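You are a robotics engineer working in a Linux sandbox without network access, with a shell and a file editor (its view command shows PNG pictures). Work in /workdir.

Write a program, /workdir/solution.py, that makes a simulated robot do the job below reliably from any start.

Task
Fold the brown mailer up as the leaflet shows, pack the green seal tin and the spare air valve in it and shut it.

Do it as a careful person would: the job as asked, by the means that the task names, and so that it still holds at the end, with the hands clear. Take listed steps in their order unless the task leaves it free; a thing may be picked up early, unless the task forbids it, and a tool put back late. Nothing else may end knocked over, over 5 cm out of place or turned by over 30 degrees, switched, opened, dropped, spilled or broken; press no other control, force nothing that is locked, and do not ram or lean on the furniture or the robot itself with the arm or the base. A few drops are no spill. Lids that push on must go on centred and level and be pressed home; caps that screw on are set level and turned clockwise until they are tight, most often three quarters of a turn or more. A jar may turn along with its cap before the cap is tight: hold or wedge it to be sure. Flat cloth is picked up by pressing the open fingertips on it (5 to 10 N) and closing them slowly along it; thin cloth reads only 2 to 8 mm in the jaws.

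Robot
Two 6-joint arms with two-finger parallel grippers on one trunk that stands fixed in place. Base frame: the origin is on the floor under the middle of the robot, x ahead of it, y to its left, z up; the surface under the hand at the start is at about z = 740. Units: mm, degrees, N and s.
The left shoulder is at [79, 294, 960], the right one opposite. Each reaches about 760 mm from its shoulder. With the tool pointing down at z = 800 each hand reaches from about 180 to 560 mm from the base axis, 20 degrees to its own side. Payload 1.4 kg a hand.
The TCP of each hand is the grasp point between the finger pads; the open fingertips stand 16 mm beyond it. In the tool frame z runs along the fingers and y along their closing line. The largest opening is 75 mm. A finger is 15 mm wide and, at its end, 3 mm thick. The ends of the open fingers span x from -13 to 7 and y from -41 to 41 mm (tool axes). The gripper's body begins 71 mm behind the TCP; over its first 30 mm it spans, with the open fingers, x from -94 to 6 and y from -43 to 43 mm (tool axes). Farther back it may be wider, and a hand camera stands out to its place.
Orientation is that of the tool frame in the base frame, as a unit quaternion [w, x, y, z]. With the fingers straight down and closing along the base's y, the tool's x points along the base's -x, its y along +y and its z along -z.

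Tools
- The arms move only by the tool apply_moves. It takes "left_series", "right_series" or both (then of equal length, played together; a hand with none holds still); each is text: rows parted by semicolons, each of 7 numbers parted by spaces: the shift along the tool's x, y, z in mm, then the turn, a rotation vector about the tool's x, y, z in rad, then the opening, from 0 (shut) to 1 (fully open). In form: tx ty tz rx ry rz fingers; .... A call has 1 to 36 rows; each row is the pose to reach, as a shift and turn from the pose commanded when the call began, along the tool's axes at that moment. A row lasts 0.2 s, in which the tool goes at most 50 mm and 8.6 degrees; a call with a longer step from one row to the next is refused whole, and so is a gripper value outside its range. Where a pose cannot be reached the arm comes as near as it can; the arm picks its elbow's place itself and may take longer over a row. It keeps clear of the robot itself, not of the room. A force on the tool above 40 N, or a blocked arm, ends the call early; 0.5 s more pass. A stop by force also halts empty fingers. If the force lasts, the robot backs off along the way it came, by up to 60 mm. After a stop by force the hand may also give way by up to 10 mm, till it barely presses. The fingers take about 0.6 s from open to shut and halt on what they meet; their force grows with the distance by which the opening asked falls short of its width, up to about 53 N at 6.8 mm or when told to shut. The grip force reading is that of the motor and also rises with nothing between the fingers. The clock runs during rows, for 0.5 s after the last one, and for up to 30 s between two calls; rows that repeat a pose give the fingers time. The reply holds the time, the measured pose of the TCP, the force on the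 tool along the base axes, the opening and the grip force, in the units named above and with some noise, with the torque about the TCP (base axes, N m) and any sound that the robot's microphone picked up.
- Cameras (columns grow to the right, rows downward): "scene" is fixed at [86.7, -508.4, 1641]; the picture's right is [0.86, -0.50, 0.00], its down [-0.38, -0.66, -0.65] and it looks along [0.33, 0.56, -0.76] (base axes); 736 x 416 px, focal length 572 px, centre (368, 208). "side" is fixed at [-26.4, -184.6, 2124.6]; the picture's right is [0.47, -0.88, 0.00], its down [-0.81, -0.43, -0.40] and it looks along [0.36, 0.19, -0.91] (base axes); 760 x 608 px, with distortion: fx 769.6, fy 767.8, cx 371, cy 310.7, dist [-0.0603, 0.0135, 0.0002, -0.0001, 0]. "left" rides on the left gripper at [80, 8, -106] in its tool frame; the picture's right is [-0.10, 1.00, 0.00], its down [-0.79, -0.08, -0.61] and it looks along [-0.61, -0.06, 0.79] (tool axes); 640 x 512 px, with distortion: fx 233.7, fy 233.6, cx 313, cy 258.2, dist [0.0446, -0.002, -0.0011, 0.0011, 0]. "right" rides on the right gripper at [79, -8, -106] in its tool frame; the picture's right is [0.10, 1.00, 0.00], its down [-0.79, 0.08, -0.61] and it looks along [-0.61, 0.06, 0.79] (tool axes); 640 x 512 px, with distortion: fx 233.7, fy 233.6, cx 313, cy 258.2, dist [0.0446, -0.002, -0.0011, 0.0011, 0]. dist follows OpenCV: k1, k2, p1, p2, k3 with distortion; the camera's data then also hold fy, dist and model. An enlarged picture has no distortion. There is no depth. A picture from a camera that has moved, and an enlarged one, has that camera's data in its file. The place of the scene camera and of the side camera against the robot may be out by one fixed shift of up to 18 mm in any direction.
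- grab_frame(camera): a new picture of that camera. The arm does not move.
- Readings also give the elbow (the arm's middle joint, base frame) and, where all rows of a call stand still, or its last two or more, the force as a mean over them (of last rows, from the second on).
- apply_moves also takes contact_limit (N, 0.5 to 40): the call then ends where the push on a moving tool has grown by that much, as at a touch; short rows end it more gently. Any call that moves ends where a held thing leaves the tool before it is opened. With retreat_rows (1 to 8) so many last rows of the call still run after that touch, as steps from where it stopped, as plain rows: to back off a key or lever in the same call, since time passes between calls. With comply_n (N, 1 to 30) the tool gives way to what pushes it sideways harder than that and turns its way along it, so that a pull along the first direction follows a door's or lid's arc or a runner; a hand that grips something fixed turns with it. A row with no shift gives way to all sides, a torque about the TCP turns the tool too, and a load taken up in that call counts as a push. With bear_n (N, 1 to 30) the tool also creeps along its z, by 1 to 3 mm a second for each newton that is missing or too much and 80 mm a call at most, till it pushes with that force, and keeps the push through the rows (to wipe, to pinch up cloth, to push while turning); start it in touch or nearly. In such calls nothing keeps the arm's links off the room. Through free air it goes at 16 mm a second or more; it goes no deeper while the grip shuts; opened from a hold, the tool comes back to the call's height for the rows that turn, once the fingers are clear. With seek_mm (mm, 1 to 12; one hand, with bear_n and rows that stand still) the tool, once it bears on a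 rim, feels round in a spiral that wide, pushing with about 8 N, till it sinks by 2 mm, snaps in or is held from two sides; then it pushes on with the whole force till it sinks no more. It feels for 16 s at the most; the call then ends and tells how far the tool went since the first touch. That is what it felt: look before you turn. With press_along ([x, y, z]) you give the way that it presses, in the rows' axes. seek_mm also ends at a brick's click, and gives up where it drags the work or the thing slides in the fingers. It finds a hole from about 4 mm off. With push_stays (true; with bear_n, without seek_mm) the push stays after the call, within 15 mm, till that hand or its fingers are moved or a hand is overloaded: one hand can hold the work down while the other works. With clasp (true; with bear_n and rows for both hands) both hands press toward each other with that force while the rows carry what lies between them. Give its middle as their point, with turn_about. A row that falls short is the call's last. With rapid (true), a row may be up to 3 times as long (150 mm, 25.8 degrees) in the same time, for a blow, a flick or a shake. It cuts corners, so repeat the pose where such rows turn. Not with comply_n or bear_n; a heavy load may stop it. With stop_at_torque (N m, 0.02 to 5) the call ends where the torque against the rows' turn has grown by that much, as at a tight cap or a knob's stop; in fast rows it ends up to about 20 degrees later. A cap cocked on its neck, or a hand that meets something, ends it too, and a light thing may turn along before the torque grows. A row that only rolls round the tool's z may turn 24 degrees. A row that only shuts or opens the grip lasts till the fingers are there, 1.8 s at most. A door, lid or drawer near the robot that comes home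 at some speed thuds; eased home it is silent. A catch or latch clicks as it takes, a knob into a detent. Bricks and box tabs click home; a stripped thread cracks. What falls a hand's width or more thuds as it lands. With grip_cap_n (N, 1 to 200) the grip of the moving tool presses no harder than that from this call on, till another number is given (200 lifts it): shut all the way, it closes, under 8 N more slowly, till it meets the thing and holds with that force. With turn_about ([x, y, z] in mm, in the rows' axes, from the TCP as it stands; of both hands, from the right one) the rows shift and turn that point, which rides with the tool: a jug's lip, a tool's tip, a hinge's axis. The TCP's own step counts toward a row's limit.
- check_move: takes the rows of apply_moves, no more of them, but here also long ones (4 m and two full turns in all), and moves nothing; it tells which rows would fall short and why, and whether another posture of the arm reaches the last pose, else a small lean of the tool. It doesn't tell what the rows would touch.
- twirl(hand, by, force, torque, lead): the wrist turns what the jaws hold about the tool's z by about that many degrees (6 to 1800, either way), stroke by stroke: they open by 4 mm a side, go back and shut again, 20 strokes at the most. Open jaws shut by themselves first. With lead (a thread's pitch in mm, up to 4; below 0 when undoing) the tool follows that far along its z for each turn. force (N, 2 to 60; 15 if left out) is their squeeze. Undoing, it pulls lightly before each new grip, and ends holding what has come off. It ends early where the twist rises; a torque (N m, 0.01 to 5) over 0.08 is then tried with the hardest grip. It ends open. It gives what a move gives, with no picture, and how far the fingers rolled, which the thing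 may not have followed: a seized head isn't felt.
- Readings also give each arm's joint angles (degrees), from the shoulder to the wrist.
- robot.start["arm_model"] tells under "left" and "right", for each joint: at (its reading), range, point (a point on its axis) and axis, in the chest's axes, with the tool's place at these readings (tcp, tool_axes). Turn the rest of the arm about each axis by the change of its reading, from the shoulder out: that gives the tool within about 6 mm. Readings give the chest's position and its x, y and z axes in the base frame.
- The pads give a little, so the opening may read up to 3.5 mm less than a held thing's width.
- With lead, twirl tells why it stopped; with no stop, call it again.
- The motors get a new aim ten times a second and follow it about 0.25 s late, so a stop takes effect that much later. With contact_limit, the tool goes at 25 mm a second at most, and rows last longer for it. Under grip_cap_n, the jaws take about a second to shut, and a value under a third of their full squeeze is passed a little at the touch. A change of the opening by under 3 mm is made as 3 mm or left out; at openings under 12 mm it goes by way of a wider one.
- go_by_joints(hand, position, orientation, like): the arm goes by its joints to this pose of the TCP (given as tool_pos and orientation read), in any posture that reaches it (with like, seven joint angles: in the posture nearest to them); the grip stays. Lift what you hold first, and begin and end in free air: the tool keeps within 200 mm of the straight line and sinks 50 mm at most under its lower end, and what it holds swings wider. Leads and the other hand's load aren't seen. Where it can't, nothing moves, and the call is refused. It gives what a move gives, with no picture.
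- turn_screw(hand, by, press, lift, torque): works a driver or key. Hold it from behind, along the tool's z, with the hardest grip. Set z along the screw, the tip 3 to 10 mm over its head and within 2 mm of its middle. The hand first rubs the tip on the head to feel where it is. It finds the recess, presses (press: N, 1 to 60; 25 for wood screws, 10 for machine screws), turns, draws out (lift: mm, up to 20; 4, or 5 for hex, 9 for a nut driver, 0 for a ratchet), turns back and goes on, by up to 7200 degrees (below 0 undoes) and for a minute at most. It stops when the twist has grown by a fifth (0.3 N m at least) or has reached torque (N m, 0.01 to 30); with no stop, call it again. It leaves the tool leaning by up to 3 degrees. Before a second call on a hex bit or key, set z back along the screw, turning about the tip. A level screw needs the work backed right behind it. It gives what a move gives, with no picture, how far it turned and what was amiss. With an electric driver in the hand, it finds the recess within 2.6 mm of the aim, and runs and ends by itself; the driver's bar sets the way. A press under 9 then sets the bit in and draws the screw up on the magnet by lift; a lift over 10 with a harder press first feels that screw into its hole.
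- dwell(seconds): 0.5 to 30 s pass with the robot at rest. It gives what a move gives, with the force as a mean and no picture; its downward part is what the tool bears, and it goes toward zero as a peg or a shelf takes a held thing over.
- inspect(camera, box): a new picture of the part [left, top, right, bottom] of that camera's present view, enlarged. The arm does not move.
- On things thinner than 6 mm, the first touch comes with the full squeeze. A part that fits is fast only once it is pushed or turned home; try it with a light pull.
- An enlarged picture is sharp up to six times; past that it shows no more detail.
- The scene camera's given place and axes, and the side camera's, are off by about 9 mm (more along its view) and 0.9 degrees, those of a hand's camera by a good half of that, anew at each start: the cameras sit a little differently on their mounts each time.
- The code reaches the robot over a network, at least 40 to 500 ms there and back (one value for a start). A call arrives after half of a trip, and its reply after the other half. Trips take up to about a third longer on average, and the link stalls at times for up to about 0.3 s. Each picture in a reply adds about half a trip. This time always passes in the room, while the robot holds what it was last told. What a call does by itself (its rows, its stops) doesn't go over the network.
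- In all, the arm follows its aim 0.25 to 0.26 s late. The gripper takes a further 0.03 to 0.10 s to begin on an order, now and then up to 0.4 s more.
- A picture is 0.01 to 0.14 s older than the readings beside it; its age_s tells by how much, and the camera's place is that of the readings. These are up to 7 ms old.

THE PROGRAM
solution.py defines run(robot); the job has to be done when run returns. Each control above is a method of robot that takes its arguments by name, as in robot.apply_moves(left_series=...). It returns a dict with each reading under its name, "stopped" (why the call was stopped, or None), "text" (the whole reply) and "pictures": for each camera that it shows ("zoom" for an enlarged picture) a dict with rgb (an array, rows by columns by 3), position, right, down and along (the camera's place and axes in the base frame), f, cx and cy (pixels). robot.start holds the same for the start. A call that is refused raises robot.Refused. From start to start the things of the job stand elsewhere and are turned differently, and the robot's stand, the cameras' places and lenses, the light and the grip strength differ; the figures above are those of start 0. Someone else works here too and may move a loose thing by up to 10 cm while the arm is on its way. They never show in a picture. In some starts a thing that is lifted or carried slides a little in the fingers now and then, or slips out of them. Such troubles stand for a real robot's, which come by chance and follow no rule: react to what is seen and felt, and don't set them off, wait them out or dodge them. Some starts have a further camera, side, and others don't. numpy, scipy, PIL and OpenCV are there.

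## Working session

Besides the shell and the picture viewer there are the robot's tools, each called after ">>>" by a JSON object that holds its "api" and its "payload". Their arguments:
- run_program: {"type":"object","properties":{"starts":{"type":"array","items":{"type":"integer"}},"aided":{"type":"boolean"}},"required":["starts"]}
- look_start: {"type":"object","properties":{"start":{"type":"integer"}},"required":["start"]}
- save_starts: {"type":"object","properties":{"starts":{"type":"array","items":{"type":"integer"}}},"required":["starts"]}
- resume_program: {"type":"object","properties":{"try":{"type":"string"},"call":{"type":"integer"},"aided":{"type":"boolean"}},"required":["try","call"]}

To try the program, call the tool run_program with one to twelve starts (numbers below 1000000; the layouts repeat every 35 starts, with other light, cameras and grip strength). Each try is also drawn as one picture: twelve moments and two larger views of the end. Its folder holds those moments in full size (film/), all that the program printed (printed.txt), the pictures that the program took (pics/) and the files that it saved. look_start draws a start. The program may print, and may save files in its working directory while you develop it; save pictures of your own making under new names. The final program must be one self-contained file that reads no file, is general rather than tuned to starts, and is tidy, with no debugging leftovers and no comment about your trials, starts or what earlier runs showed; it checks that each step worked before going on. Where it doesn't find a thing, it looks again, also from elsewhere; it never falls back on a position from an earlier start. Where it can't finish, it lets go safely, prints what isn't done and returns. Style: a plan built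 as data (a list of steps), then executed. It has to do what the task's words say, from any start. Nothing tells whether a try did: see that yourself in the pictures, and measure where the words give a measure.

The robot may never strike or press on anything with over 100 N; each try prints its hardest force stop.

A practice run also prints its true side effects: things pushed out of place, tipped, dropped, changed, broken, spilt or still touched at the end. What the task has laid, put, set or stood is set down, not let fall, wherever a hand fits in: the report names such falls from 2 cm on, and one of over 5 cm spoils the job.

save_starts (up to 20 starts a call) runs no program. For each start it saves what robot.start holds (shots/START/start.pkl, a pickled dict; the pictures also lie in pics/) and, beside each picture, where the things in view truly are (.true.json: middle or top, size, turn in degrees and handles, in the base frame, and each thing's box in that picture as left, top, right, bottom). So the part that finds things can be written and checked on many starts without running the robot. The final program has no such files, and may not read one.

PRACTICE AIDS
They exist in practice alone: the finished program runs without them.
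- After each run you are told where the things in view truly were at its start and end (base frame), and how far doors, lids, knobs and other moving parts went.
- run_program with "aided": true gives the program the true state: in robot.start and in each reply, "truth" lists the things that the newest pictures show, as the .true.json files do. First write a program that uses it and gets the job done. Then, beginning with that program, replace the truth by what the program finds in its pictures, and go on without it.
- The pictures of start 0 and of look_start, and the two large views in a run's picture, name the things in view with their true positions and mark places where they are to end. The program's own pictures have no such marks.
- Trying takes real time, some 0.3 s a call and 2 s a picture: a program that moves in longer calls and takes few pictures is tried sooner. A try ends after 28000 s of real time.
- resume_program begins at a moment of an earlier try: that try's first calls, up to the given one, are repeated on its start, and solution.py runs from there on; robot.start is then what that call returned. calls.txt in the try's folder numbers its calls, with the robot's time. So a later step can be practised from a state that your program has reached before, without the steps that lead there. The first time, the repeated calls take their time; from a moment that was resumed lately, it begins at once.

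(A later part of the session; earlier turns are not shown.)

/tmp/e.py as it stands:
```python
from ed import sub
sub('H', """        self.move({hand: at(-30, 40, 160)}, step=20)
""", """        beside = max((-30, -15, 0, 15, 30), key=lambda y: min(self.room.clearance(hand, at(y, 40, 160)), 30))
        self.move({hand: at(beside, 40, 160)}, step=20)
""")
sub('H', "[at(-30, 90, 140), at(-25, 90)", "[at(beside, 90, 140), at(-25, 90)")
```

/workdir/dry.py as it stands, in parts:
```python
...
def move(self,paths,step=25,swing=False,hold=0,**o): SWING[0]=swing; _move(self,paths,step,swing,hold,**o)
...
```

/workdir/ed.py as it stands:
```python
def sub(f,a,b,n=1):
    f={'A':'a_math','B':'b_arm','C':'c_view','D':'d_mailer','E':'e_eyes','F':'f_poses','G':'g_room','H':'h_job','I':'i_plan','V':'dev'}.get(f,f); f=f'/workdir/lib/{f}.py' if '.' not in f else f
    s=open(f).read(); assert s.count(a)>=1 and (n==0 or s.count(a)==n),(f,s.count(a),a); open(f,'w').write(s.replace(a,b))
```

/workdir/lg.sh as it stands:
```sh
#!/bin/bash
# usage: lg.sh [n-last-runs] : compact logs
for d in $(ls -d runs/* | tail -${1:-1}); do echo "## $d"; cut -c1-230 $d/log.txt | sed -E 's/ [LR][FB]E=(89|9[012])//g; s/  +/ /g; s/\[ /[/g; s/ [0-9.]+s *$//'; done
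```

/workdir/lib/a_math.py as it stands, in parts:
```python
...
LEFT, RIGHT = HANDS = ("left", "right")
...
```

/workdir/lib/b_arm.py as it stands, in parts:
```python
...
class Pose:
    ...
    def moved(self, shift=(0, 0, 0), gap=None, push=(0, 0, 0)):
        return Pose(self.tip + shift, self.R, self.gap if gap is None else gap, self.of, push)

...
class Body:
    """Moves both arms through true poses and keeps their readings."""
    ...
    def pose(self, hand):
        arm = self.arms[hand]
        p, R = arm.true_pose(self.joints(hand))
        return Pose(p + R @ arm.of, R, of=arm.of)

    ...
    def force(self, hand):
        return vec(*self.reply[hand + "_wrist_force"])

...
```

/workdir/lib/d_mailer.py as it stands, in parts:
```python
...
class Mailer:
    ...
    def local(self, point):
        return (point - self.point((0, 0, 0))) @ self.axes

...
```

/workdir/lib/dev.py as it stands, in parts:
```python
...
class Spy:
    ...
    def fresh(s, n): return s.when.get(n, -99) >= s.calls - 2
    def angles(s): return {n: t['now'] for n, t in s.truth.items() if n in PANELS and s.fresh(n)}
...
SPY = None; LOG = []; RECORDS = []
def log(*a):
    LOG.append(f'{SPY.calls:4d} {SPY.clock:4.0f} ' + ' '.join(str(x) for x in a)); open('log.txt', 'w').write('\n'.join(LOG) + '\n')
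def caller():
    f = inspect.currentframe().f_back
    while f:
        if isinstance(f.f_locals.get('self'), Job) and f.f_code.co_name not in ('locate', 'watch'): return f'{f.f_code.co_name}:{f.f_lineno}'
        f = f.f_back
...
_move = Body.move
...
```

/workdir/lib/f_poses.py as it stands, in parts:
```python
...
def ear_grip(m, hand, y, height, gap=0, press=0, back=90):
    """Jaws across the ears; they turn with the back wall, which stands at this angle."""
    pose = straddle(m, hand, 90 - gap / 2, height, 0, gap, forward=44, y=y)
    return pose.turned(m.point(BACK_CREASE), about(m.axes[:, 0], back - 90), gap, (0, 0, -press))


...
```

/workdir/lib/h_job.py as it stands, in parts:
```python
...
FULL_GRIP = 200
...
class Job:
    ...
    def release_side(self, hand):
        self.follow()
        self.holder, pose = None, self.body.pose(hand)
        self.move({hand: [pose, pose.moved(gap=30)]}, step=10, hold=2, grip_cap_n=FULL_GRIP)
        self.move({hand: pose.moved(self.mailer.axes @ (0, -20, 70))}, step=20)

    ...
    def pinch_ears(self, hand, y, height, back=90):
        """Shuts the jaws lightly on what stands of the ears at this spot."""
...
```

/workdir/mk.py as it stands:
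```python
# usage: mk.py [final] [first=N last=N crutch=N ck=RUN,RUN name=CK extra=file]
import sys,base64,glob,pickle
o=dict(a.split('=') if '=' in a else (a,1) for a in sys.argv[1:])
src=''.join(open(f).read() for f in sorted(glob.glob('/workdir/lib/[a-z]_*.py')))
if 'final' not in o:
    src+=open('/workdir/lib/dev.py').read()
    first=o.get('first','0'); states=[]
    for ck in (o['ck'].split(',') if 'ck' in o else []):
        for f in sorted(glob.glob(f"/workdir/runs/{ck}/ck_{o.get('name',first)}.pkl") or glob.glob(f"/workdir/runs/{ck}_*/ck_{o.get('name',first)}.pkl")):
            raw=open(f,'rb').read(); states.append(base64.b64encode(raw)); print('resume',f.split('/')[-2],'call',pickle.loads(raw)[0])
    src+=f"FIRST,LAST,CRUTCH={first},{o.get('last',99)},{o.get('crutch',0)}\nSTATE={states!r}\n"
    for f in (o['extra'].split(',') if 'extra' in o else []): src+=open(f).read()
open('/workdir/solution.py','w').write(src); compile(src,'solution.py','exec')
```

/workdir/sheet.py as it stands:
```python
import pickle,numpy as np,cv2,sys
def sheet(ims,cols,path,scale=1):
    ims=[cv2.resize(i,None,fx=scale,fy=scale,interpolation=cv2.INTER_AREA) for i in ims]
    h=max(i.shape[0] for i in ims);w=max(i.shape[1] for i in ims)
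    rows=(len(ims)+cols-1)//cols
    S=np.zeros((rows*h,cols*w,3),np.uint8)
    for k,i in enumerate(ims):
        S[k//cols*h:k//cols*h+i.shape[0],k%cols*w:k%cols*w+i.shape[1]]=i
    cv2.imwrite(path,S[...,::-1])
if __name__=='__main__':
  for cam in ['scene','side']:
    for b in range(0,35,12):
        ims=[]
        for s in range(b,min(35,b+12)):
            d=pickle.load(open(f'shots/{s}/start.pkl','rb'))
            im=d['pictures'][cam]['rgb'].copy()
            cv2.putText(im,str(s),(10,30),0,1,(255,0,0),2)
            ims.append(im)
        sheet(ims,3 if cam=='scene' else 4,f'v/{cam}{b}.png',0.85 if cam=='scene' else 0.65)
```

```bash
cd /workdir && for s in 2 8 11 13 14 16 7 15; do echo "## $s"; awk '/== 8 /,/== 10 /' runs/120_start$s/log.txt | cut -c1-200 | sed -E 's/  +/ /g; s/\[ /[/g'; done; sed -n 1600,1603p solution.py
```

```text
## 2
 221 396 == 8 hold both walls upright
 235 418 loc square_walls:1598 [409 -14 -88] err [-2 0 0] front=85 RFE=100 back=89(-0) mis 0.04 
 248 437 loc square_walls:1616 [408 -14 -88] err [0 2 1] LFE=92 front=86 back=90(-0) mis 0.06 
 248 437 == 9 roll the right side in
 261 458 loc roll_side:1636 [411 24 -83] err [-5 -1 0] front=88 RFE=98 RO=61 RT=10 RBE=92 mis 0.17 BAD
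 261 458 loc roll_side:1636 [411 24 -83] err [-5 2 0] front=88 RFE=98 RO=61 RT=10 RBE=92 mis 0.16 BAD
 261 458 PRINT roll the right side in: the mailer does not look as it should
 267 470 PRINT NOT DONE 9 roll the right side in
## 8
 275 448 == 8 hold both walls upright
 291 468 loc square_walls:1598 [374 -5 -75] err [0 -3 0] front=86 RFE=100 back=84(+0) mis 0.04 
 294 470 loc square_walls:1598 [374 -5 -75] err [-1 -1 0] front=88 RFE=100 back=82(+0) mis 0.03 
 297 471 loc square_walls:1598 [374 -5 -75] err [1 -1 0] front=90 RFE=100 back=80(+2) tilt 3 mis 0.21 BAD
 297 471 loc square_walls:1598 [374 -5 -75] err [-2 -3 0] front=90 RFE=100 back=80(+1) tilt 3 mis 0.03 
 298 475 STOP square_walls:1602 stopped in row 2 (right hand): the force on the tool passed its limit at 80 N (the readings are from after the
 298 475 PRINT hold both walls upright: stopped in row 2 (right hand): the force on the tool passed its limit at 80 N (the readings are from after the stop); the commanded pose is now the measured on
 304 483 PRINT NOT DONE 8 hold both walls upright
## 11
 272 484 == 8 hold both walls upright
 288 508 loc square_walls:1598 [412 -1 -89] err [-2 -2 0] back=88(-1) front=83 RFE=101 mis 0.06 
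 291 510 loc square_walls:1598 [412 -1 -89] err [-2 -2 0] back=87(-1) front=84 RFE=101 mis 0.05 
 294 512 loc square_walls:1598 [411 -1 -89] err [-3 -2 0] back=86(-1) front=85 RFE=102 mis 0.05 
 310 536 loc square_walls:1616 [409 -1 -88] err [-1 0 0] back=86(-1) front=91 RFE=98 mis 0.02 
 310 536 == 9 roll the right side in
 323 556 loc roll_side:1636 [402 1 -89] err [-2 1 0] front=93 RFE=98 mis 0.04 
 326 561 STOP roll_side:1638 stopped in row 2 (right hand): the force on the tool passed its limit at 40 N (the readings are from after the
 326 561 PRINT roll the right side in: stopped in row 2 (right hand): the force on the tool passed its limit at 40 N (the readings are from after the stop); the commanded pose is now the measured one
 332 570 PRINT NOT DONE 9 roll the right side in
## 13
 256 460 == 8 hold both walls upright
 272 485 loc square_walls:1598 [405 2 -87] err [-2 -2 0] RFE=101 front=86 back=86(-0) mis 0.07 BAD
 272 485 loc square_walls:1598 [405 2 -87] err [-2 -2 0] RFE=101 front=86 back=86(-0) mis 0.07 BAD
 275 489 loc square_walls:1598 [404 2 -87] err [-3 -1 0] RFE=102 front=87 back=86(-0) mis 0.06 
 278 491 loc square_walls:1598 [403 3 -86] err [-3 -4 0] RFE=104 front=89 back=85(-0) mis 0.07 BAD
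 278 491 loc square_walls:1598 [403 3 -86] err [-3 -4 0] RFE=104 front=89 back=85(-0) mis 0.07 BAD
 292 517 loc square_walls:1616 [397 3 -84] err [-2 1 0] front=90 back=84(-0) mis 0.06 
 292 517 PRINT hold both walls upright: the back wall is not upright
 298 527 PRINT NOT DONE 8 hold both walls upright
## 14
 231 413 == 8 hold both walls upright
 244 433 loc square_walls:1598 [419 16 -86] err [6 -3 0] RFE=101 front=84 back=85(+0) mis 0.04 
 247 435 loc square_walls:1598 [415 18 -84] err [6 -4 0] RFE=104 front=85 back=85(+1) mis 0.05 
 250 437 loc square_walls:1598 [413 18 -82] err [7 -5 -1] RO=4 RFE=106 RBE=96 front=87 back=83(+0) tilt 3 mis 0.06 BAD
 263 459 loc square_walls:1616 [410 19 -80] err [6 -3 1] RFE=98 LFE=92 front=90 back=82(-0) mis 0.06 
 263 459 PRINT hold both walls upright: the back wall is not upright
 269 468 PRINT NOT DONE 8 hold both walls upright
## 16
 231 367 == 8 hold both walls upright
 244 386 loc square_walls:1598 [415 -12 -92] err [-4 -1 -1] RFE=100 front=83 back=86(-1) mis 0.03 
 247 387 loc square_walls:1598 [415 -12 -92] err [-4 -2 -1] RFE=100 front=85 back=84(-1) mis 0.04 
 250 388 loc square_walls:1598 [412 -11 -91] err [-3 -2 -1] RFE=102 front=88 back=81(-1) mis 0.03 
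 251 390 STOP square_walls:1602 stopped in row 2 (right hand): the force on the tool passed its limit at 57 N (the readings are from after the
 251 390 PRINT hold both walls upright: stopped in row 2 (right hand): the force on the tool passed its limit at 57 N (the readings are from after the stop); the commanded pose is now the measured on
 257 397 PRINT NOT DONE 8 hold both walls upright
## 7
 257 401 == 8 hold both walls upright
 271 421 loc square_walls:1598 [420 10 -87] err [-1 -1 0] RFE=101 front=85 back=88(-0) mis 0.06 
 285 440 loc square_walls:1616 [421 9 -87] err [0 1 1] RFE=98 front=85 back=88(-1) mis 0.05 
 285 440 == 9 roll the right side in
 296 457 loc roll_side:1636 [417 8 -89] err [0 1 1] RFE=98 front=84 RBE=95 mis 0.07 
 299 461 == 10 lock the right side
## 15
 262 503 == 8 hold both walls upright
 278 529 loc square_walls:1598 [418 7 -86] err [-2 -1 -1] RFE=101 front=85 back=88(-1) LBE=97 mis 0.02 
 290 552 loc square_walls:1616 [418 7 -86] err [-1 2 0] RFE=98 front=85 back=88(-1) LFE=90 mis 0.02 
 290 552 == 9 roll the right side in
 303 575 loc roll_side:1636 [419 11 -85] err [-2 2 0] RFE=98 front=85 RBE=92 LFE=91 mis 0.04 
 306 580 == 10 lock the right side
            if abs(short) < 1.3:
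                break
            self.move({hand: self.body.aimed(hand).turned(m.point(BACK_CREASE), about(m.axes[:, 0], short), push=(0, 0, -3))}, step=5)
            self.attach(hand)
```

```bash
cd /workdir && for s in 10 12; do echo "## $s"; awk '/== 3 /,/== 10 /' runs/120_start$s/log.txt | cut -c1-200 | sed -E 's/  +/ /g; s/\[ /[/g'; done
```

```text
## 10
 73 143 == 3 turn the blank
 77 143 loc find_blank:1058 [517 24 73] err [0 0 0] mis 0.00 
 94 173 loc find_blank:1058 [464 -80 70] err [-2 1 0] mis 0.00 
 109 198 loc find_blank:1058 [455 -50 120] err [-2 0 0] mis 0.00 
 125 226 loc find_blank:1058 [423 -50 151] err [-2 2 0] mis 0.01 
 141 254 loc find_blank:1058 [392 -48 177] err [-3 1 0] mis 0.00 
 152 274 loc find_blank:1058 [425 -35 -180] err [-2 1 0] mis 0.00 
 152 274 == 4 raise the back wall
 154 274 loc raise_back:1459 [425 -34 180] err [-3 0 0] back=-0(-0) mis 0.00 
 159 287 loc raise_back:1464 [425 -34 180] err [-4 1 0] back=-0(-2) mis 0.02 
 166 303 loc raise_back:1464 [425 -34 180] err [-3 2 0] back=0(-1) mis 0.04 
 173 318 loc raise_back:1464 [425 -34 180] err [-3 2 0] back=0(-1) mis 0.02 
 180 333 loc raise_back:1464 [425 -34 180] err [-3 2 0] back=12(+0) mis 0.12 BAD
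 185 344 loc scoop_front_edge:1514 [425 -34 180] err [-4 0 -1] back=35(+1) front=4 mis 0.05 
 193 365 loc raise_back:1483 [443 -49 -179] err [-65 61 -24] back=65(+25) mis 0.43 BAD
 193 365 loc raise_back:1483 [443 -49 -179] err [1 119 -42] back=65(+35) mis 0.41 BAD
 193 365 PRINT raise the back wall: the mailer does not look as it should
 202 380 loc raise_back:1459 [443 -49 -179] err [-67 63 -24] back=65(+25) mis 0.43 BAD
 202 380 loc raise_back:1459 [443 -49 -179] err [-4 118 -42] back=65(+33) mis 0.41 BAD
 202 380 PRINT raise the back wall: the mailer does not look as it should
 211 395 loc raise_back:1459 [443 -49 -179] err [-67 63 -24] back=65(+24) mis 0.43 BAD
 211 395 loc raise_back:1459 [443 -49 -179] err [-2 121 -43] back=65(+34) mis 0.41 BAD
 211 395 PRINT raise the back wall: the mailer does not look as it should
 217 409 PRINT NOT DONE 4 raise the back wall
## 12
 72 132 == 3 turn the blank
 76 132 loc find_blank:1058 [520 1 47] err [0 0 0] mis 0.00 
 93 160 loc find_blank:1058 [441 -89 44] err [0 0 0] mis 0.00 
 104 180 loc find_blank:1058 [417 -82 84] err [0 0 0] mis 0.01 
 118 204 loc find_blank:1058 [425 -66 125] err [0 0 0] mis 0.00 
 134 230 loc find_blank:1058 [402 -50 158] err [0 1 0] mis 0.01 
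 146 252 loc find_blank:1058 [387 -48 -178] err [-1 0 0] mis 0.00 
 157 269 loc find_blank:1058 [420 -38 -176] err [-1 0 0] mis 0.00 
 157 269 == 4 raise the back wall
 159 269 loc raise_back:1459 [420 -38 -177] err [-1 -1 0] back=-0(-0) mis 0.00 
 164 281 loc raise_back:1464 [420 -38 -177] err [-3 -1 0] back=-0(-1) mis 0.01 
 171 296 loc raise_back:1464 [420 -38 -177] err [-2 0 0] back=8(-0) mis 0.02 
 176 307 loc scoop_front_edge:1514 [420 -38 -177] err [-2 -1 0] back=34(+2) front=5 mis 0.01 
 184 327 loc raise_back:1483 [429 -54 -174] err [26 56 19] back=65(+30) mis 0.43 BAD
 184 327 loc raise_back:1483 [429 -54 -174] err [8 159 -14] back=65(+39) mis 0.43 BAD
 184 327 PRINT raise the back wall: the mailer does not look as it should
 193 342 loc raise_back:1459 [429 -54 -174] err [34 56 18] back=65(+29) mis 0.43 BAD
 193 342 loc raise_back:1459 [429 -54 -174] err [12 156 -15] back=65(+45) mis 0.43 BAD
 193 342 PRINT raise the back wall: the mailer does not look as it should
 202 356 loc raise_back:1459 [429 -54 -174] err [21 54 19] back=65(+32) mis 0.42 BAD
 202 356 loc raise_back:1459 [429 -54 -174] err [18 155 -13] back=65(+52) mis 0.42 BAD
 202 356 PRINT raise the back wall: the mailer does not look as it should
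 208 369 PRINT NOT DONE 4 raise the back wall
```

```bash
cd /workdir && cat sh.py; ls runs/120_start2/pics | tail -8; ls runs/120_start2/film; tail -32 runs/120_start2/calls.txt | cut -c1-150; cat x/t.py; cat x/e.py
```

```text
# usage: sh.py run cols scale name1 name2 ...
import sys,cv2,glob
from sheet import sheet
run,cols,scale=sys.argv[1],int(sys.argv[2]),float(sys.argv[3]); ims=[]
run=glob.glob(f'runs/{run}*')[0]
for n in sys.argv[4:]:
    f=sorted(glob.glob(f'{run}/pics/{n}*.png')+glob.glob(f'{run}/{n}*.png'))[0]; im=cv2.imread(f)[...,::-1].copy(); cv2.putText(im,n,(8,28),0,.9,(255,0,0),2); ims.append(im)
sheet(ims,cols,'v/s.png',scale)
284_left.json
284_left.png
286_right.json
286_right.png
298_left.json
298_left.png
299_right.json
299_right.png
00_0s.png
01_25s.png
02_46s.png
03_74s.png
04_98s.png
05_127s.png
06_160s.png
07_203s.png
08_254s.png
09_334s.png
10_394s.png
11_470s.png
236 421.0 s apply_moves
237 422.9 s apply_moves
238 424.1 s apply_moves
239 425.0 s apply_moves
240 427.8 s apply_moves
241 428.8 s apply_moves
242 430.3 s apply_moves
243 431.2 s apply_moves
244 432.9 s apply_moves
245 434.4 s apply_moves
246 437.3 s apply_moves
247 437.5 s grab_frame
248 437.7 s grab_frame
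249 441.3 s apply_moves
250 442.9 s apply_moves
251 443.8 s apply_moves
252 444.7 s apply_moves
253 445.7 s apply_moves
254 446.6 s apply_moves
255 448.3 s apply_moves
256 450.0 s apply_moves
257 451.5 s apply_moves
258 454.8 s apply_moves
259 458.0 s apply_moves
260 458.2 s grab_frame
261 458.5 s grab_frame
262 462.5 s apply_moves
263 464.0 s apply_moves
264 465.7 s apply_moves
265 466.8 s apply_moves
266 468.3 s apply_moves
267 470.2 s apply_moves
# generic tracer: set T=(functions), TH=(hands), TNM=(angle names), SPLIT, CAM
T=(); TH=HANDS; TNM=(); SPLIT=True; CAM='scene'
def tr(tag):
    b, m = JOB.body, JOB.mailer
    SPY.grab_frame(camera=CAM)
    F = lambda h: (vec(*b.reply[h + '_wrist_force']) @ m.axes).round().astype(int)
    if 'gauge' not in JOB.__dict__: JOB.gauge = m.place - SPY.place(m.tipped); JOB.gauge[2] = wrap(JOB.gauge[2])
    P = Mailer(SPY.place(m.tipped)); P.place += JOB.__dict__.get('gauge', 0)
    log(tag, *[f"{h[0]}{P.local(b.pose(h).tip).round().astype(int)} lag{(b.lag(h) @ m.axes).round().astype(int)} F{F(h)} g{b.gap(h):.0f}" for h in TH],
        *[f"{abbr(n)}={SPY.truth[n]['now']:.0f}" + ('' if SPY.fresh(n) else '?') for n in TNM if n in SPY.truth], 'd', m.local(P.point((0, 0, 0)))[:2].round().astype(int), f"{wrap(P.place[2] - m.place[2]):.0f}", f"t{SPY.truth['brown mailer']['tilt']}" if not m.tipped and SPY.truth['brown mailer']['tilt'] > 1 else '')
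def move_split(self, paths, *a, **k):
    c = caller()
    if not (c and c.split(':')[0] in T and inspect.currentframe().f_back.f_code.co_name != 'settle'): return _move(self, paths, *a, **k)
    paths = {h: p if isinstance(p, list) else [p] for h, p in paths.items()}; n = max(map(len, paths.values()))
    if not SPLIT or n == 1:
        _move(self, paths, *a, **k); return tr(c[-4:])
    for i in range(n):
        _move(self, {h: p[min(i, len(p) - 1)] for h, p in paths.items()}, *a, **(k if i == n - 1 else {**k, 'hold': 0})); tr(f'{c[-4:]}.{i}')
Body.move = move_split
SLIP=8
def move_s(self,paths,*a,**k):
    _move(self,paths,*a,**k); c=caller()
    if c and c.startswith('square_walls') and inspect.currentframe().f_back.f_code.co_name!='settle':
        SPY.grab_frame(camera='scene'); b,m=JOB.body,JOB.mailer; h=list(paths)[0]
        log(c[-4:],h[0],m.local(b.pose(h).tip)[1:],'Fz',round(b.force(h)[2]),f"f{SPY.truth['front']['now']:.1f} b{SPY.truth['back']['now']:.1f}")
Body.move=move_s
PLAN[8].tries=1
```

```bash
cd /workdir && python3 sh.py 120_start2 2 0.9 298_left 299_right film/11 284_left
```

```text
(no output)
```

View /workdir/v/s.png

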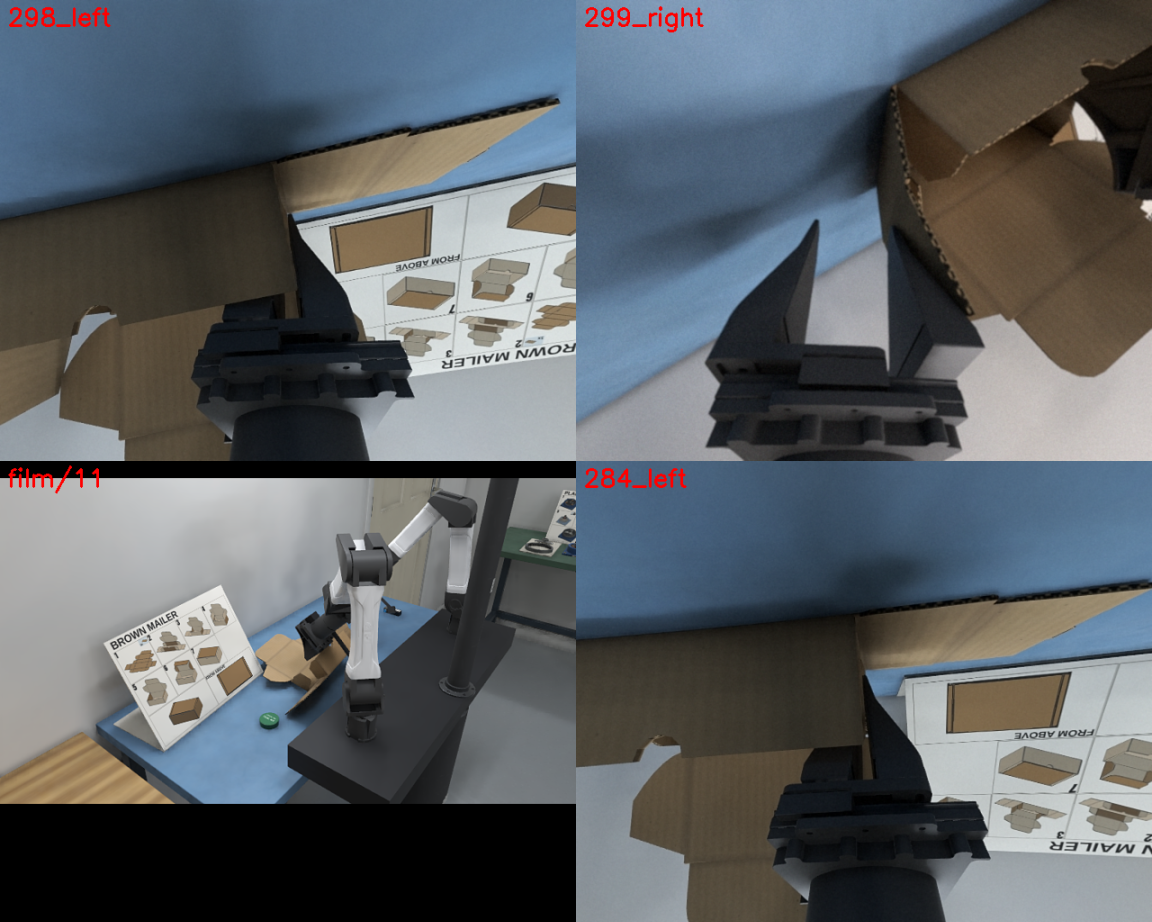

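```bash
cd /workdir && cat > x/e.py <<'EOF'
T=('raise_side','roll_side'); TH=HANDS; TNM=('right outer','right top','right inner','front','back'); CAM='scene'; SPLIT=True
EOF
python3 mk.py first=9 last=10 ck=120_start2 extra=x/t.py,x/e.py
```

```text
resume 120_start2 call 248
```

>>> {"api": "resume_program", "payload": {"try": "120_start2", "call": 248, "aided": true}}

```text
start 2: the program ran to its end; ended at 481 s after 39 calls; force stops 1, the hardest at 45 N; side effects: none; picture: runs/121_start2/film.png
truly, at the start (base frame, mm): brown mailer middle [374.0, 7.0, 741.0], turned -99.0 degrees; green seal tin middle [331.0, 299.0, 748.0], turned -179.0 degrees; brown mailer inside top [378.0, 6.0, 743.0], turned -99.0 degrees; spare air valve middle [314.0, -303.0, 749.0], turned 92.0 degrees; brown mailer left front ear middle [313.0, 131.0, 741.0], turned to -0.0 degrees (shut 90.0, open 0.0); brown mailer left outer wall middle [394.0, 129.0, 741.0], turned to -0.0 degrees (shut 90.0, open 0.0); brown mailer left wall top middle [400.0, 162.0, 741.0], turned to -0.0 degrees (shut 90.0, open 0.0); brown mailer left inner wall middle [405.0, 195.0, 741.0], turned to -0.0 degrees (shut 90.0, open 0.0); brown mailer front wall middle [293.0, 20.0, 741.0], turned to 0.0 degrees (shut 90.0, open 0.0); brown mailer right front ear middle [276.0, -91.0, 741.0], turned to -0.0 degrees (shut 90.0, open 0.0); brown mailer left back ear middle [472.0, 104.0, 741.0], turned to 0.0 degrees (shut 90.0, open 0.0); brown mailer right outer wall middle [354.0, -116.0, 741.0], turned to -0.0 degrees (shut 90.0, open 0.0); brown mailer right wall top middle [348.0, -149.0, 741.0], turned to -0.0 degrees (shut 90.0, open 0.0); brown mailer right inner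 wall middle [343.0, -182.0, 741.0], turned to -0.0 degrees (shut 90.0, open 0.0); brown mailer back wall middle [455.0, -7.0, 741.0], turned to -0.0 degrees (shut 90.0, open 0.0); brown mailer right back ear middle [435.0, -118.0, 741.0], turned to 0.0 degrees (shut 90.0, open 0.0)
truly, at the end (base frame, mm): brown mailer middle [401.0, 58.0, 741.0], turned -93.0 degrees; green seal tin middle [331.0, 299.0, 748.0], turned -179.0 degrees; brown mailer inside top [405.0, 58.0, 743.0], turned -93.0 degrees; spare air valve middle [381.0, -513.0, 749.0], turned 177.0 degrees; brown mailer right inner wall middle [391.0, -113.0, 800.0], turned to 2.3 degrees (shut 90.0, open 0.0); brown mailer left front ear middle [372.0, 148.0, 774.0], turned to 94.9 degrees (shut 90.0, open 0.0); brown mailer front wall middle [344.0, 62.0, 771.0], turned to 78.9 degrees (shut 90.0, open 0.0); brown mailer right wall top middle [392.0, -87.0, 779.0], turned to 1.1 degrees (shut 90.0, open 0.0); brown mailer left back ear middle [446.0, 147.0, 776.0], turned to 87.1 degrees (shut 90.0, open 0.0); brown mailer right outer wall middle [394.0, -60.0, 759.0], turned to 35.6 degrees (shut 90.0, open 0.0); brown mailer back wall middle [463.0, 54.0, 771.0], turned to 71.1 degrees (shut 90.0, open 0.0); brown mailer lid middle [489.0, 53.0, 846.0], turned to -0.1 degrees (shut 90.0, open 0.0); brown mailer left outer wall middle [409.0, 182.0, 742.0], turned to 0.0 degrees (shut 90.0, open 0.0); brown mailer left lid wing middle [495.0, 157.0, 847.0], turned to 1.3 degrees (shut 90.0, open 0.0); brown mailer right lid wing middle [482.0, -51.0, 847.0], turned to 0.6 degrees (shut 90.0, open 0.0); brown mailer right front ear middle [361.0, -26.0, 774.0], turned to 97.6 degrees (shut 90.0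, open 0.0)
truly, parts that move: brown mailer left front ear turns from 90 (shut) to 0 (open) degrees: -0 at the start, -4.9 to 166 on the way, 94.9 at the end; brown mailer left outer wall turns from 90 (shut) to 0 (open) degrees: -0 at the start, -1.4 to 1 on the way, 0 at the end; brown mailer left wall top turns from 90 (shut) to 0 (open) degrees: -0 at the start, -0 to 0.1 on the way, -0 at the end; brown mailer left inner wall turns from 90 (shut) to 0 (open) degrees: -0 at the start, -0 to -0 on the way, -0 at the end; brown mailer front wall turns from 90 (shut) to 0 (open) degrees: 0 at the start, -5.7 to 138.3 on the way, 78.9 at the end; brown mailer right front ear turns from 90 (shut) to 0 (open) degrees: -0 at the start, -4.9 to 167.1 on the way, 97.6 at the end; brown mailer left back ear turns from 90 (shut) to 0 (open) degrees: 0 at the start, -0.2 to 156.1 on the way, 87.1 at the end; brown mailer right outer wall turns from 90 (shut) to 0 (open) degrees: -0 at the start, -1.6 to 75.6 on the way, 35.6 at the end
roll the right side in: stopped in row 5 (right hand): the force on the tool passed its limit at 45 N (the readings are from after the stop); the commanded pose is now the measured one
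NOT DONE 9 roll the right side in
```

```bash
cd /workdir && ./lg.sh; grep -h "miss" runs/120_start2/log.txt | cut -c1-500
```

```text
## runs/121_start2
 248 438 == 9 roll the right side in
 250 442 1623 l[-92 2 71] lag[3 0 3] F[2 2 -5] g3 r[244 -3 70] lag[-1 0 0] F[-3 -4 1] g0 RO=1 RT=-0 RI=-0 front=86 back=90 d [5 -4] -2 
 252 444 1624 l[-92 2 71] lag[2 -1 3] F[2 2 -5] g3 r[233 -5 13] lag[-2 -2 1] F[1 1 3] g0 RO=1 RT=-0 RI=-0 front=86 back=90 d [5 -4] -2 
 258 449 1626 l[-92 2 71] lag[2 -1 3] F[1 2 -4] g3 r[198 -10 13] lag[2 -1 1] F[3 4 -5] g0 RO=1 RT=0 RI=-0 front=86 back=90 d [4 -3] -1 
 260 451 1627 l[-93 1 35] lag[-1 -2 -1] F[0 -1 4] g3 r[199 -5 18] lag[2 -2 0] F[3 4 -5] g0 RO=9 RT=5 RI=4 front=86 back=90 d [3 -5] -2 
 262 453 1628 l[-91 1 21] lag[-3 -6 -5] F[-1 -2 11] g3 r[200 -6 25] lag[2 -1 0] F[3 5 -5] g0 RO=14 RT=7 RI=6 front=88 back=92 d [-1 -6] -1 
 264 454 1629.0 l[-91 1 20] lag[-3 -6 -6] F[0 -3 12] g3 r[184 -7 50] lag[1 -2 2] F[4 4 -5] g0 RO=23 RT=11 RI=10 front=88 back=93 d [-1 -6] -1 
 266 456 1629.1 l[-91 1 20] lag[-3 -6 -6] F[-1 -2 11] g3 r[161 -6 67] lag[1 0 2] F[3 4 -3] g10 RO=46 RT=7 RI=6 front=88 back=93 d [-1 -6] -1 
 268 458 1629.2 l[-92 1 20] lag[-4 -6 -6] F[0 -2 10] g3 r[141 -7 78] lag[3 0 1] F[5 5 -2] g25 RO=66 RT=4 RI=2 front=89 back=93? d [-1 -6] -1 
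 270 460 1629.3 l[-88 1 20] lag[-13 -4 -6] F[-5 -1 11] g4 r[138 -9 75] lag[11 4 -4] F[11 5 -2] g40 RO=75 RT=-8 RI=-9 front=89 back=93? d [-14 -3] -0 
 272 462 1634.0 l[-88 -1 20] lag[-21 -4 -6] F[-12 -2 12] g4 r[141 -9 70] lag[21 9 -11] F[17 5 -4] g39 RO=69 RT=-0 RI=-1 front=89 back=93? d [-22 1] 1 
 274 464 1634.1 l[-88 -1 20] lag[-28 -4 -6] F[-14 -1 14] g4 r[143 -8 66] lag[30 15 -9] F[26 3 6] g41 RO=63 RT=7 RI=6 front=89 back=93? d [-28 2] 2 
 276 465 1634.2 l[-88 -1 20] lag[-32 -4 -6] F[-18 -2 15] g5 r[145 -9 54] lag[33 18 -10] F[30 1 14] g42 RO=59 RT=10 RI=10 front=89 back=93? d [-33 4] 3 
 278 467 1634.3 l[-88 0 20] lag[-33 -5 -6] F[-17 -2 17] g5 r[143 -11 38] lag[30 19 -11] F[23 0 11] g47 RO=58 RT=11 RI=11 front=89 back=93? d [-34 4] 4 
 280 467 loc roll_side:1636 [410 23 -83] err [-5 -2 0] front=89 RFE=98 RT=11 RO=58 mis 0.16 BAD
 280 467 loc roll_side:1636 [410 23 -83] err [-4 4 0] front=89 RFE=98 RT=11 RO=58 mis 0.14 BAD
 281 472 STOP roll_side:1638 stopped in row 5 (right hand): the force on the tool passed its limit at 45 N (the readings are from after the
 281 472 PRINT roll the right side in: stopped in row 5 (right hand): the force on the tool passed its limit at 45 N (the readings are from after the stop); the commanded pose is now the measured one
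 287 481 PRINT NOT DONE 9 roll the right side in
  45   78  miss [0.9 1.7 0.7 1.6 1.2 1.  1.  0.6 1.1 1.7 0.8 1.  0.8 1.6 1.2 1.  3.  2.1] room 198.0 [492. 133. 740.] 6.000000000000014 [[403, -48, 185], [408, -222, -88], [407, -15, -89], [371, 34, -79], [437, -19, -110]] blank [368.6   9.5 -98.5] [374.   7. -99.] {'tin': [array([349.4, 289.9])], 'valve': [array([ 312.9, -299.5])]} [[578.0, 344.0, 873.0], -85.0]
```

```bash
cd /workdir && cat > /tmp/e.py <<'EOF'
from ed import sub
sub('H', """        self.pinch_ears(hand, 19, 28, back)
        self.move({hand: ear_grip(m, hand, 19, 28, back=back)}, hold=2, grip_cap_n=FULL_GRIP)
        self.move({hand: [ear_grip(m, hand, 19, 28, back=angle, press=3) for angle in np.linspace(back, 93, 4)[1:]]}, step=5)
        m.angles["back"] = 90
""", """        self.pinch_ears(hand, 20, 38, back)
        self.move({hand: ear_grip(m, hand, 20, 38, back=back)}, hold=2, grip_cap_n=FULL_GRIP)
        self.move({hand: [ear_grip(m, hand, 20, 38, back=angle, press=2) for angle in np.linspace(back, 88, 4)[1:]]}, step=5)
        m.angles["back"] = 87
""")
sub('H', "short = 88.5 - m.angles", "short = 87 - m.angles")
sub('H', "short), push=(0, 0, -3))}", "short), push=(0, 0, -2))}")
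sub('H', "self.pinch_ears(other, 4, 28)", "self.pinch_ears(other, 7, 27)")
sub('H', "ear_grip(m, other, 4 + depth / 2, 28 - depth, press=7)", "ear_grip(m, other, 7 + depth / 2, 27 - depth, press=4)")
sub('H', ".tip)[2] > 2:", ".tip)[2] > 3:")
sub('H', "self.body.pose(other).moved(push=(0, 0, -8))", "self.body.pose(other).moved(push=(0, 0, -3))")
sub('H', """        m.angles["front"] = 90
        self.release_side(hand)""", """        m.angles["front"] = 87
        self.release_side(hand)""")
EOF
PYTHONPATH=. python3 /tmp/e.py
cat > x/e.py <<'EOF'
def move_s(self,paths,*a,**k):
    _move(self,paths,*a,**k); c=caller()
    if c and c.split(':')[0] in ('square_walls','raise_side','roll_side') and inspect.currentframe().f_back.f_code.co_name!='settle':
        SPY.grab_frame(camera='side' if 'side' in SPY.start['pictures'] else 'scene'); b,m=JOB.body,JOB.mailer; h=list(paths)[0] if c[0]=='s' else LEFT
        log(c[-4:],h[0],m.local(b.pose(h).tip)[1:],'Fz',round(b.force(h)[2]),f"f{SPY.truth['front']['now']:.1f}{'' if SPY.fresh('front') else '?'} b{SPY.truth['back']['now']:.1f}{'' if SPY.fresh('back') else '?'}")
Body.move=move_s
EOF
python3 mk.py first=8 last=11 ck=120 extra=x/e.py
```

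```text
resume 120_start11 call 272
resume 120_start13 call 256
resume 120_start14 call 231
resume 120_start15 call 262
resume 120_start16 call 231
resume 120_start2 call 221
resume 120_start7 call 257
resume 120_start8 call 275
```

>>> {"api": "resume_program", "payload": {"try": "120_start2", "call": 221, "aided": true}}

```text
start 2: the program ran to its end; ended at 497 s after 83 calls; force stops 0; side effects: parcel right side is still touched; parcel right inner is still touched; picture: runs/122_start2/film.png
truly, at the start (base frame, mm): brown mailer middle [374.0, 7.0, 741.0], turned -99.0 degrees; green seal tin middle [331.0, 299.0, 748.0], turned -179.0 degrees; brown mailer inside top [378.0, 6.0, 743.0], turned -99.0 degrees; spare air valve middle [314.0, -303.0, 749.0], turned 92.0 degrees; brown mailer left front ear middle [313.0, 131.0, 741.0], turned to -0.0 degrees (shut 90.0, open 0.0); brown mailer left outer wall middle [394.0, 129.0, 741.0], turned to -0.0 degrees (shut 90.0, open 0.0); brown mailer left wall top middle [400.0, 162.0, 741.0], turned to -0.0 degrees (shut 90.0, open 0.0); brown mailer left inner wall middle [405.0, 195.0, 741.0], turned to -0.0 degrees (shut 90.0, open 0.0); brown mailer front wall middle [293.0, 20.0, 741.0], turned to 0.0 degrees (shut 90.0, open 0.0); brown mailer right front ear middle [276.0, -91.0, 741.0], turned to -0.0 degrees (shut 90.0, open 0.0); brown mailer left back ear middle [472.0, 104.0, 741.0], turned to 0.0 degrees (shut 90.0, open 0.0); brown mailer right outer wall middle [354.0, -116.0, 741.0], turned to -0.0 degrees (shut 90.0, open 0.0); brown mailer right wall top middle [348.0, -149.0, 741.0], turned to -0.0 degrees (shut 90.0, open 0.0); brown mailer right inner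 wall middle [343.0, -182.0, 741.0], turned to -0.0 degrees (shut 90.0, open 0.0); brown mailer back wall middle [455.0, -7.0, 741.0], turned to -0.0 degrees (shut 90.0, open 0.0); brown mailer right back ear middle [435.0, -118.0, 741.0], turned to 0.0 degrees (shut 90.0, open 0.0)
truly, at the end (base frame, mm): brown mailer middle [418.0, -18.0, 741.0], turned -92.0 degrees; green seal tin middle [331.0, 299.0, 748.0], turned -179.0 degrees; brown mailer inside top [422.0, -18.0, 743.0], turned -92.0 degrees; spare air valve middle [381.0, -513.0, 749.0], turned 177.0 degrees; brown mailer right front ear middle [384.0, -107.0, 771.0], turned to 89.6 degrees (shut 90.0, open 0.0); brown mailer right wall top middle [414.0, -107.0, 803.0], turned to 79.5 degrees (shut 90.0, open 0.0); brown mailer right inner wall middle [414.0, -104.0, 774.0], turned to 100.8 degrees (shut 90.0, open 0.0); brown mailer right outer wall middle [414.0, -111.0, 772.0], turned to 90.1 degrees (shut 90.0, open 0.0); brown mailer right back ear middle [443.0, -109.0, 771.0], turned to 89.6 degrees (shut 90.0, open 0.0); brown mailer front wall middle [365.0, -16.0, 772.0], turned to 88.1 degrees (shut 90.0, open 0.0); brown mailer right lid wing middle [467.0, -124.0, 852.0], turned to 0.0 degrees (shut 90.0, open 0.0); brown mailer back wall middle [469.0, -20.0, 772.0], turned to 89.1 degrees (shut 90.0, open 0.0); brown mailer lid middle [471.0, -20.0, 852.0], turned to -0.3 degrees (shut 90.0, open 0.0); brown mailer left front ear middle [391.0, 75.0, 771.0], turned to 86.3 degrees (shut 90.0, open 0.0); brown mailer left lid wing middle [474.0, 84.0, 852.0], turned to 1.3 degrees (shut 90.0, open 0.0); brown mailer tuck flap middle [473.0, -20.0, 929.0], turned to 0.3 degrees (shut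 90.0, open 0.0)
truly, parts that move: brown mailer left front ear turns from 90 (shut) to 0 (open) degrees: -0 at the start, -4.9 to 166 on the way, 86.3 at the end; brown mailer left outer wall turns from 90 (shut) to 0 (open) degrees: -0 at the start, -1.4 to 0.8 on the way, 0.3 at the end; brown mailer left wall top turns from 90 (shut) to 0 (open) degrees: -0 at the start, -0 to -0 on the way, 0 at the end; brown mailer left inner wall turns from 90 (shut) to 0 (open) degrees: -0 at the start, -0 to -0 on the way, 0 at the end; brown mailer front wall turns from 90 (shut) to 0 (open) degrees: 0 at the start, -5.7 to 138.3 on the way, 88.1 at the end; brown mailer right front ear turns from 90 (shut) to 0 (open) degrees: -0 at the start, -4.9 to 167.1 on the way, 89.6 at the end; brown mailer left back ear turns from 90 (shut) to 0 (open) degrees: 0 at the start, -0.2 to 156.1 on the way, 92.2 at the end; brown mailer right outer wall turns from 90 (shut) to 0 (open) degrees: -0 at the start, -1.6 to 90.4 on the way, 90.1 at the end
DONE 496s
```

>>> {"api": "resume_program", "payload": {"try": "120_start16", "call": 231, "aided": true}}

```text
start 16: the program ran to its end; ended at 453 s after 87 calls; force stops 0; side effects: parcel right side is still touched; parcel right inner is still touched; picture: runs/123_start16/film.png
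truly, at the start (base frame, mm): brown mailer middle [403.0, -91.0, 741.0], turned -87.0 degrees; green seal tin middle [362.0, 218.0, 748.0], turned -40.0 degrees; brown mailer inside top [407.0, -91.0, 743.0], turned -87.0 degrees; spare air valve middle [377.0, -400.0, 749.0], turned -174.0 degrees; brown mailer right front ear middle [329.0, -208.0, 741.0], turned to -0.0 degrees (shut 90.0, open 0.0); brown mailer right inner wall middle [414.0, -281.0, 741.0], turned to -0.0 degrees (shut 90.0, open 0.0); brown mailer right wall top middle [412.0, -249.0, 741.0], turned to -0.0 degrees (shut 90.0, open 0.0); brown mailer right outer wall middle [410.0, -215.0, 741.0], turned to -0.0 degrees (shut 90.0, open 0.0); brown mailer left front ear middle [316.0, 17.0, 741.0], turned to -0.0 degrees (shut 90.0, open 0.0); brown mailer right back ear middle [490.0, -199.0, 741.0], turned to 0.0 degrees (shut 90.0, open 0.0); brown mailer left wall top middle [394.0, 67.0, 741.0], turned to -0.0 degrees (shut 90.0, open 0.0); brown mailer left inner wall middle [392.0, 100.0, 741.0], turned to -0.0 degrees (shut 90.0, open 0.0); brown mailer left outer wall middle [396.0, 33.0, 741.0], turned to -0.0 degrees (shut 90.0, open 0.0); brown mailer front wall middle [321.0, -96.0, 741.0], turned to 0.0 degrees (shut 90.0, open 0.0); brown mailer left back ear middle [477.0, 26.0, 741.0], turned to 0.0 degrees (shut 90.0, open 0.0); brown mailer back wall middle [485.0, -86.0, 741.0], turned to -0.0 degrees (shut 90.0, open 0.0)
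truly, at the end (base frame, mm): brown mailer middle [419.0, -9.0, 741.0], turned -94.0 degrees; green seal tin middle [395.0, 281.0, 748.0], turned -41.0 degrees; brown mailer inside top [423.0, -9.0, 743.0], turned -94.0 degrees; spare air valve middle [376.0, -483.0, 749.0], turned 177.0 degrees; brown mailer right front ear middle [383.0, -97.0, 771.0], turned to 89.8 degrees (shut 90.0, open 0.0); brown mailer right wall top middle [413.0, -98.0, 803.0], turned to 80.1 degrees (shut 90.0, open 0.0); brown mailer right inner wall middle [413.0, -95.0, 774.0], turned to 100.2 degrees (shut 90.0, open 0.0); brown mailer right outer wall middle [413.0, -102.0, 772.0], turned to 90.3 degrees (shut 90.0, open 0.0); brown mailer right back ear middle [443.0, -101.0, 771.0], turned to 89.8 degrees (shut 90.0, open 0.0); brown mailer front wall middle [367.0, -5.0, 772.0], turned to 87.6 degrees (shut 90.0, open 0.0); brown mailer right lid wing middle [468.0, -117.0, 852.0], turned to 0.1 degrees (shut 90.0, open 0.0); brown mailer back wall middle [472.0, -13.0, 772.0], turned to 87.9 degrees (shut 90.0, open 0.0); brown mailer lid middle [475.0, -13.0, 852.0], turned to -0.5 degrees (shut 90.0, open 0.0); brown mailer left front ear middle [395.0, 81.0, 771.0], turned to 95.0 degrees (shut 90.0, open 0.0); brown mailer tuck flap middle [479.0, -13.0, 929.0], turned to 0.0 degrees (shut 90.0, open 0.0); brown mailer left back ear middle [456.0, 79.0, 771.0], turned to 89.0 degrees (shut 90.0, open 0.0)
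truly, parts that move: brown mailer right front ear turns from 90 (shut) to 0 (open) degrees: -0 at the start, -4.8 to 166.8 on the way, 89.8 at the end; brown mailer right inner wall turns from 90 (shut) to 0 (open) degrees: -0 at the start, -0.1 to 110.3 on the way, 100.2 at the end; brown mailer right wall top turns from 90 (shut) to 0 (open) degrees: -0 at the start, -0.1 to 88.2 on the way, 80.1 at the end; brown mailer right outer wall turns from 90 (shut) to 0 (open) degrees: -0 at the start, -1.4 to 90.5 on the way, 90.3 at the end; brown mailer left front ear turns from 90 (shut) to 0 (open) degrees: -0 at the start, -4.8 to 166.5 on the way, 95 at the end; brown mailer right back ear turns from 90 (shut) to 0 (open) degrees: 0 at the start, -0.1 to 156.5 on the way, 89.8 at the end; brown mailer left wall top turns from 90 (shut) to 0 (open) degrees: -0 at the start, -0 to -0 on the way, 0 at the end; brown mailer left inner wall turns from 90 (shut) to 0 (open) degrees: -0 at the start, -0 to -0 on the way, -0 at the end
DONE 453s
```

```bash
cd /workdir && ./lg.sh 2
```

```text
## runs/122_start2
 221 397 == 8 hold both walls upright
 228 409 1591 r [46.8 50.2] Fz 0 f86.2 b56.0
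 230 411 1592 r [20.1 40.1] Fz 6 f86.2 b88.3
 235 417 1596 l [-91.8 151.3] Fz 2 f81.8 b88.4
 237 417 loc square_walls:1598 [410 -16 -90] err [0 0 0] front=82 back=88(-1) mis 0.07 BAD
 237 417 loc square_walls:1598 [410 -16 -90] err [0 0 0] front=82 back=88(-1) mis 0.07 BAD
 245 432 1607 l [6.7 24.8] Fz 8 f81.6 b88.5
 247 434 1607 l [7.2 24.5] Fz 12 f81.7 b88.5
 249 435 1607 l [10.2 24.2] Fz 10 f81.9 b88.6
 251 436 1607 l [11.6 24.1] Fz 12 f82.1 b88.7
 253 438 1607 l [13.7 23.5] Fz 13 f82.2 b88.8
 255 440 1607 l [15.5 22.1] Fz 9 f82.2 b88.9
 257 441 1610 l [15.7 21.4] Fz 11 f82.2 b88.9
 259 443 1611 l [17.5 22.3] Fz 9 f82.2 b88.9
 263 449 1615 r [-93. 150.6] Fz 0 f82.2 b88.9
 265 449 loc square_walls:1616 [416 -19 -93] err [1 2 1] front=82 back=89(-0) mis 0.07 
 265 449 == 9 roll the right side in
 267 453 1623 l [9.2 66.6] Fz -4 f82.1 b88.9
 269 455 1624 l [9.2 66.7] Fz -3 f82.1 b88.9
 274 460 1626 l [9.1 66.8] Fz -3 f82.1 b88.9
 276 462 1627 l [6.4 31.7] Fz 5 f82.1 b88.8
 278 463 1628 l [5.8 22. ] Fz 12 f82.1 b89.0
 280 467 1629 l [6. 22.] Fz 12 f82.1 b89.0
 282 470 1634 l [6.2 21.8] Fz 14 f82.1 b89.0?
 284 470 loc roll_side:1636 [415 -17 -93] err [-1 2 1] front=82 RFE=98 mis 0.09 BAD
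 284 470 loc roll_side:1636 [415 -17 -93] err [-1 2 1] front=82 RFE=98 mis 0.09 BAD
 286 474 1638 l [8.7 21.8] Fz 13 f82.2 b89.0?
 288 475 1638 l [9.1 21.8] Fz 12 f82.2 b89.0?
 290 477 1638 l [9.4 21.8] Fz 11 f82.2 b89.0?
 290 477 == 10 lock the right side
 293 483 HEAR click_side:1652 heard: click
 304 496 loc finish_side:1674 [418 -18 -92] err [-1 1 0] front=88 LFE=86 mis 0.09 BAD
 304 496 loc finish_side:1674 [418 -18 -92] err [-1 1 0] front=88 LFE=86 mis 0.09 BAD
 304 496 PRINT DONE
## runs/123_start16
 231 367 == 8 hold both walls upright
 238 378 1591 r [48.3 50.7] Fz 0 f85.7 b55.2
 240 380 1592 r [15.8 36.4] Fz 0 f85.6 b92.7
 245 386 1596 l [-103. 151.2] Fz 2 f81.8 b92.5
 247 386 loc square_walls:1598 [415 -12 -93] err [-3 -1 0] front=82 back=92(-0) mis 0.06 
 249 387 1602 r [25. 41.1] Fz 2 f81.7 b87.5
 251 387 loc square_walls:1598 [417 -9 -93] err [-3 -1 0] front=82 back=88(-0) mis 0.06 
 258 398 1607 l [6. 25.1] Fz 4 f81.7 b87.7
 260 399 1607 l [6.5 24.6] Fz 10 f81.8 b87.7
 262 400 1607 l [8.1 24.3] Fz 9 f82.2 b87.9
 264 401 1607 l [8.7 23.5] Fz 12 f82.6 b88.0
 266 402 1607 l [9.1 23. ] Fz 12 f83.1 b88.0
 268 403 1610 l [9. 23.] Fz 12 f83.6 b88.1
 270 404 1611 l [9. 24.3] Fz -2 f83.4 b88.1
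 274 410 1615 r [-92.6 151.1] Fz 1 f83.2 b88.0
 276 410 loc square_walls:1616 [418 -10 -93] err [-3 2 0] front=83 back=88(-1) mis 0.03 
 276 410 == 9 roll the right side in
 278 414 1623 l [7.9 67.3] Fz -6 f82.9 b87.7
 280 415 1624 l [7.4 67.1] Fz -5 f81.9 b84.3
 286 420 1626 l [7.3 67.3] Fz -4 f82.1 b84.6
 288 422 1627 l [4.2 31.8] Fz 4 f81.8 b84.3
 290 423 1628 l [7.3 24.5] Fz 11 f81.9 b86.5
 292 426 1629 l [7.6 24.4] Fz 9 f82.0 b86.5
 294 429 1634 l [7.7 24.4] Fz 10 f82.1 b86.5?
 296 429 loc roll_side:1636 [419 -9 -94] err [-5 1 0] front=82 LBE=95 RFE=98 RT=77 mis 0.07 
 298 431 1638 l [7.1 24.1] Fz 10 f82.3 b86.5?
 300 432 1638 l [7.5 24.1] Fz 9 f82.5 b86.5?
 302 434 1638 l [7.6 24. ] Fz 9 f82.6 b86.5?
 302 434 == 10 lock the right side
 305 440 HEAR click_side:1652 heard: click
 318 453 loc finish_side:1674 [419 -9 -94] err [-4 -2 -1] front=88 mis 0.04 
 318 453 PRINT DONE
```

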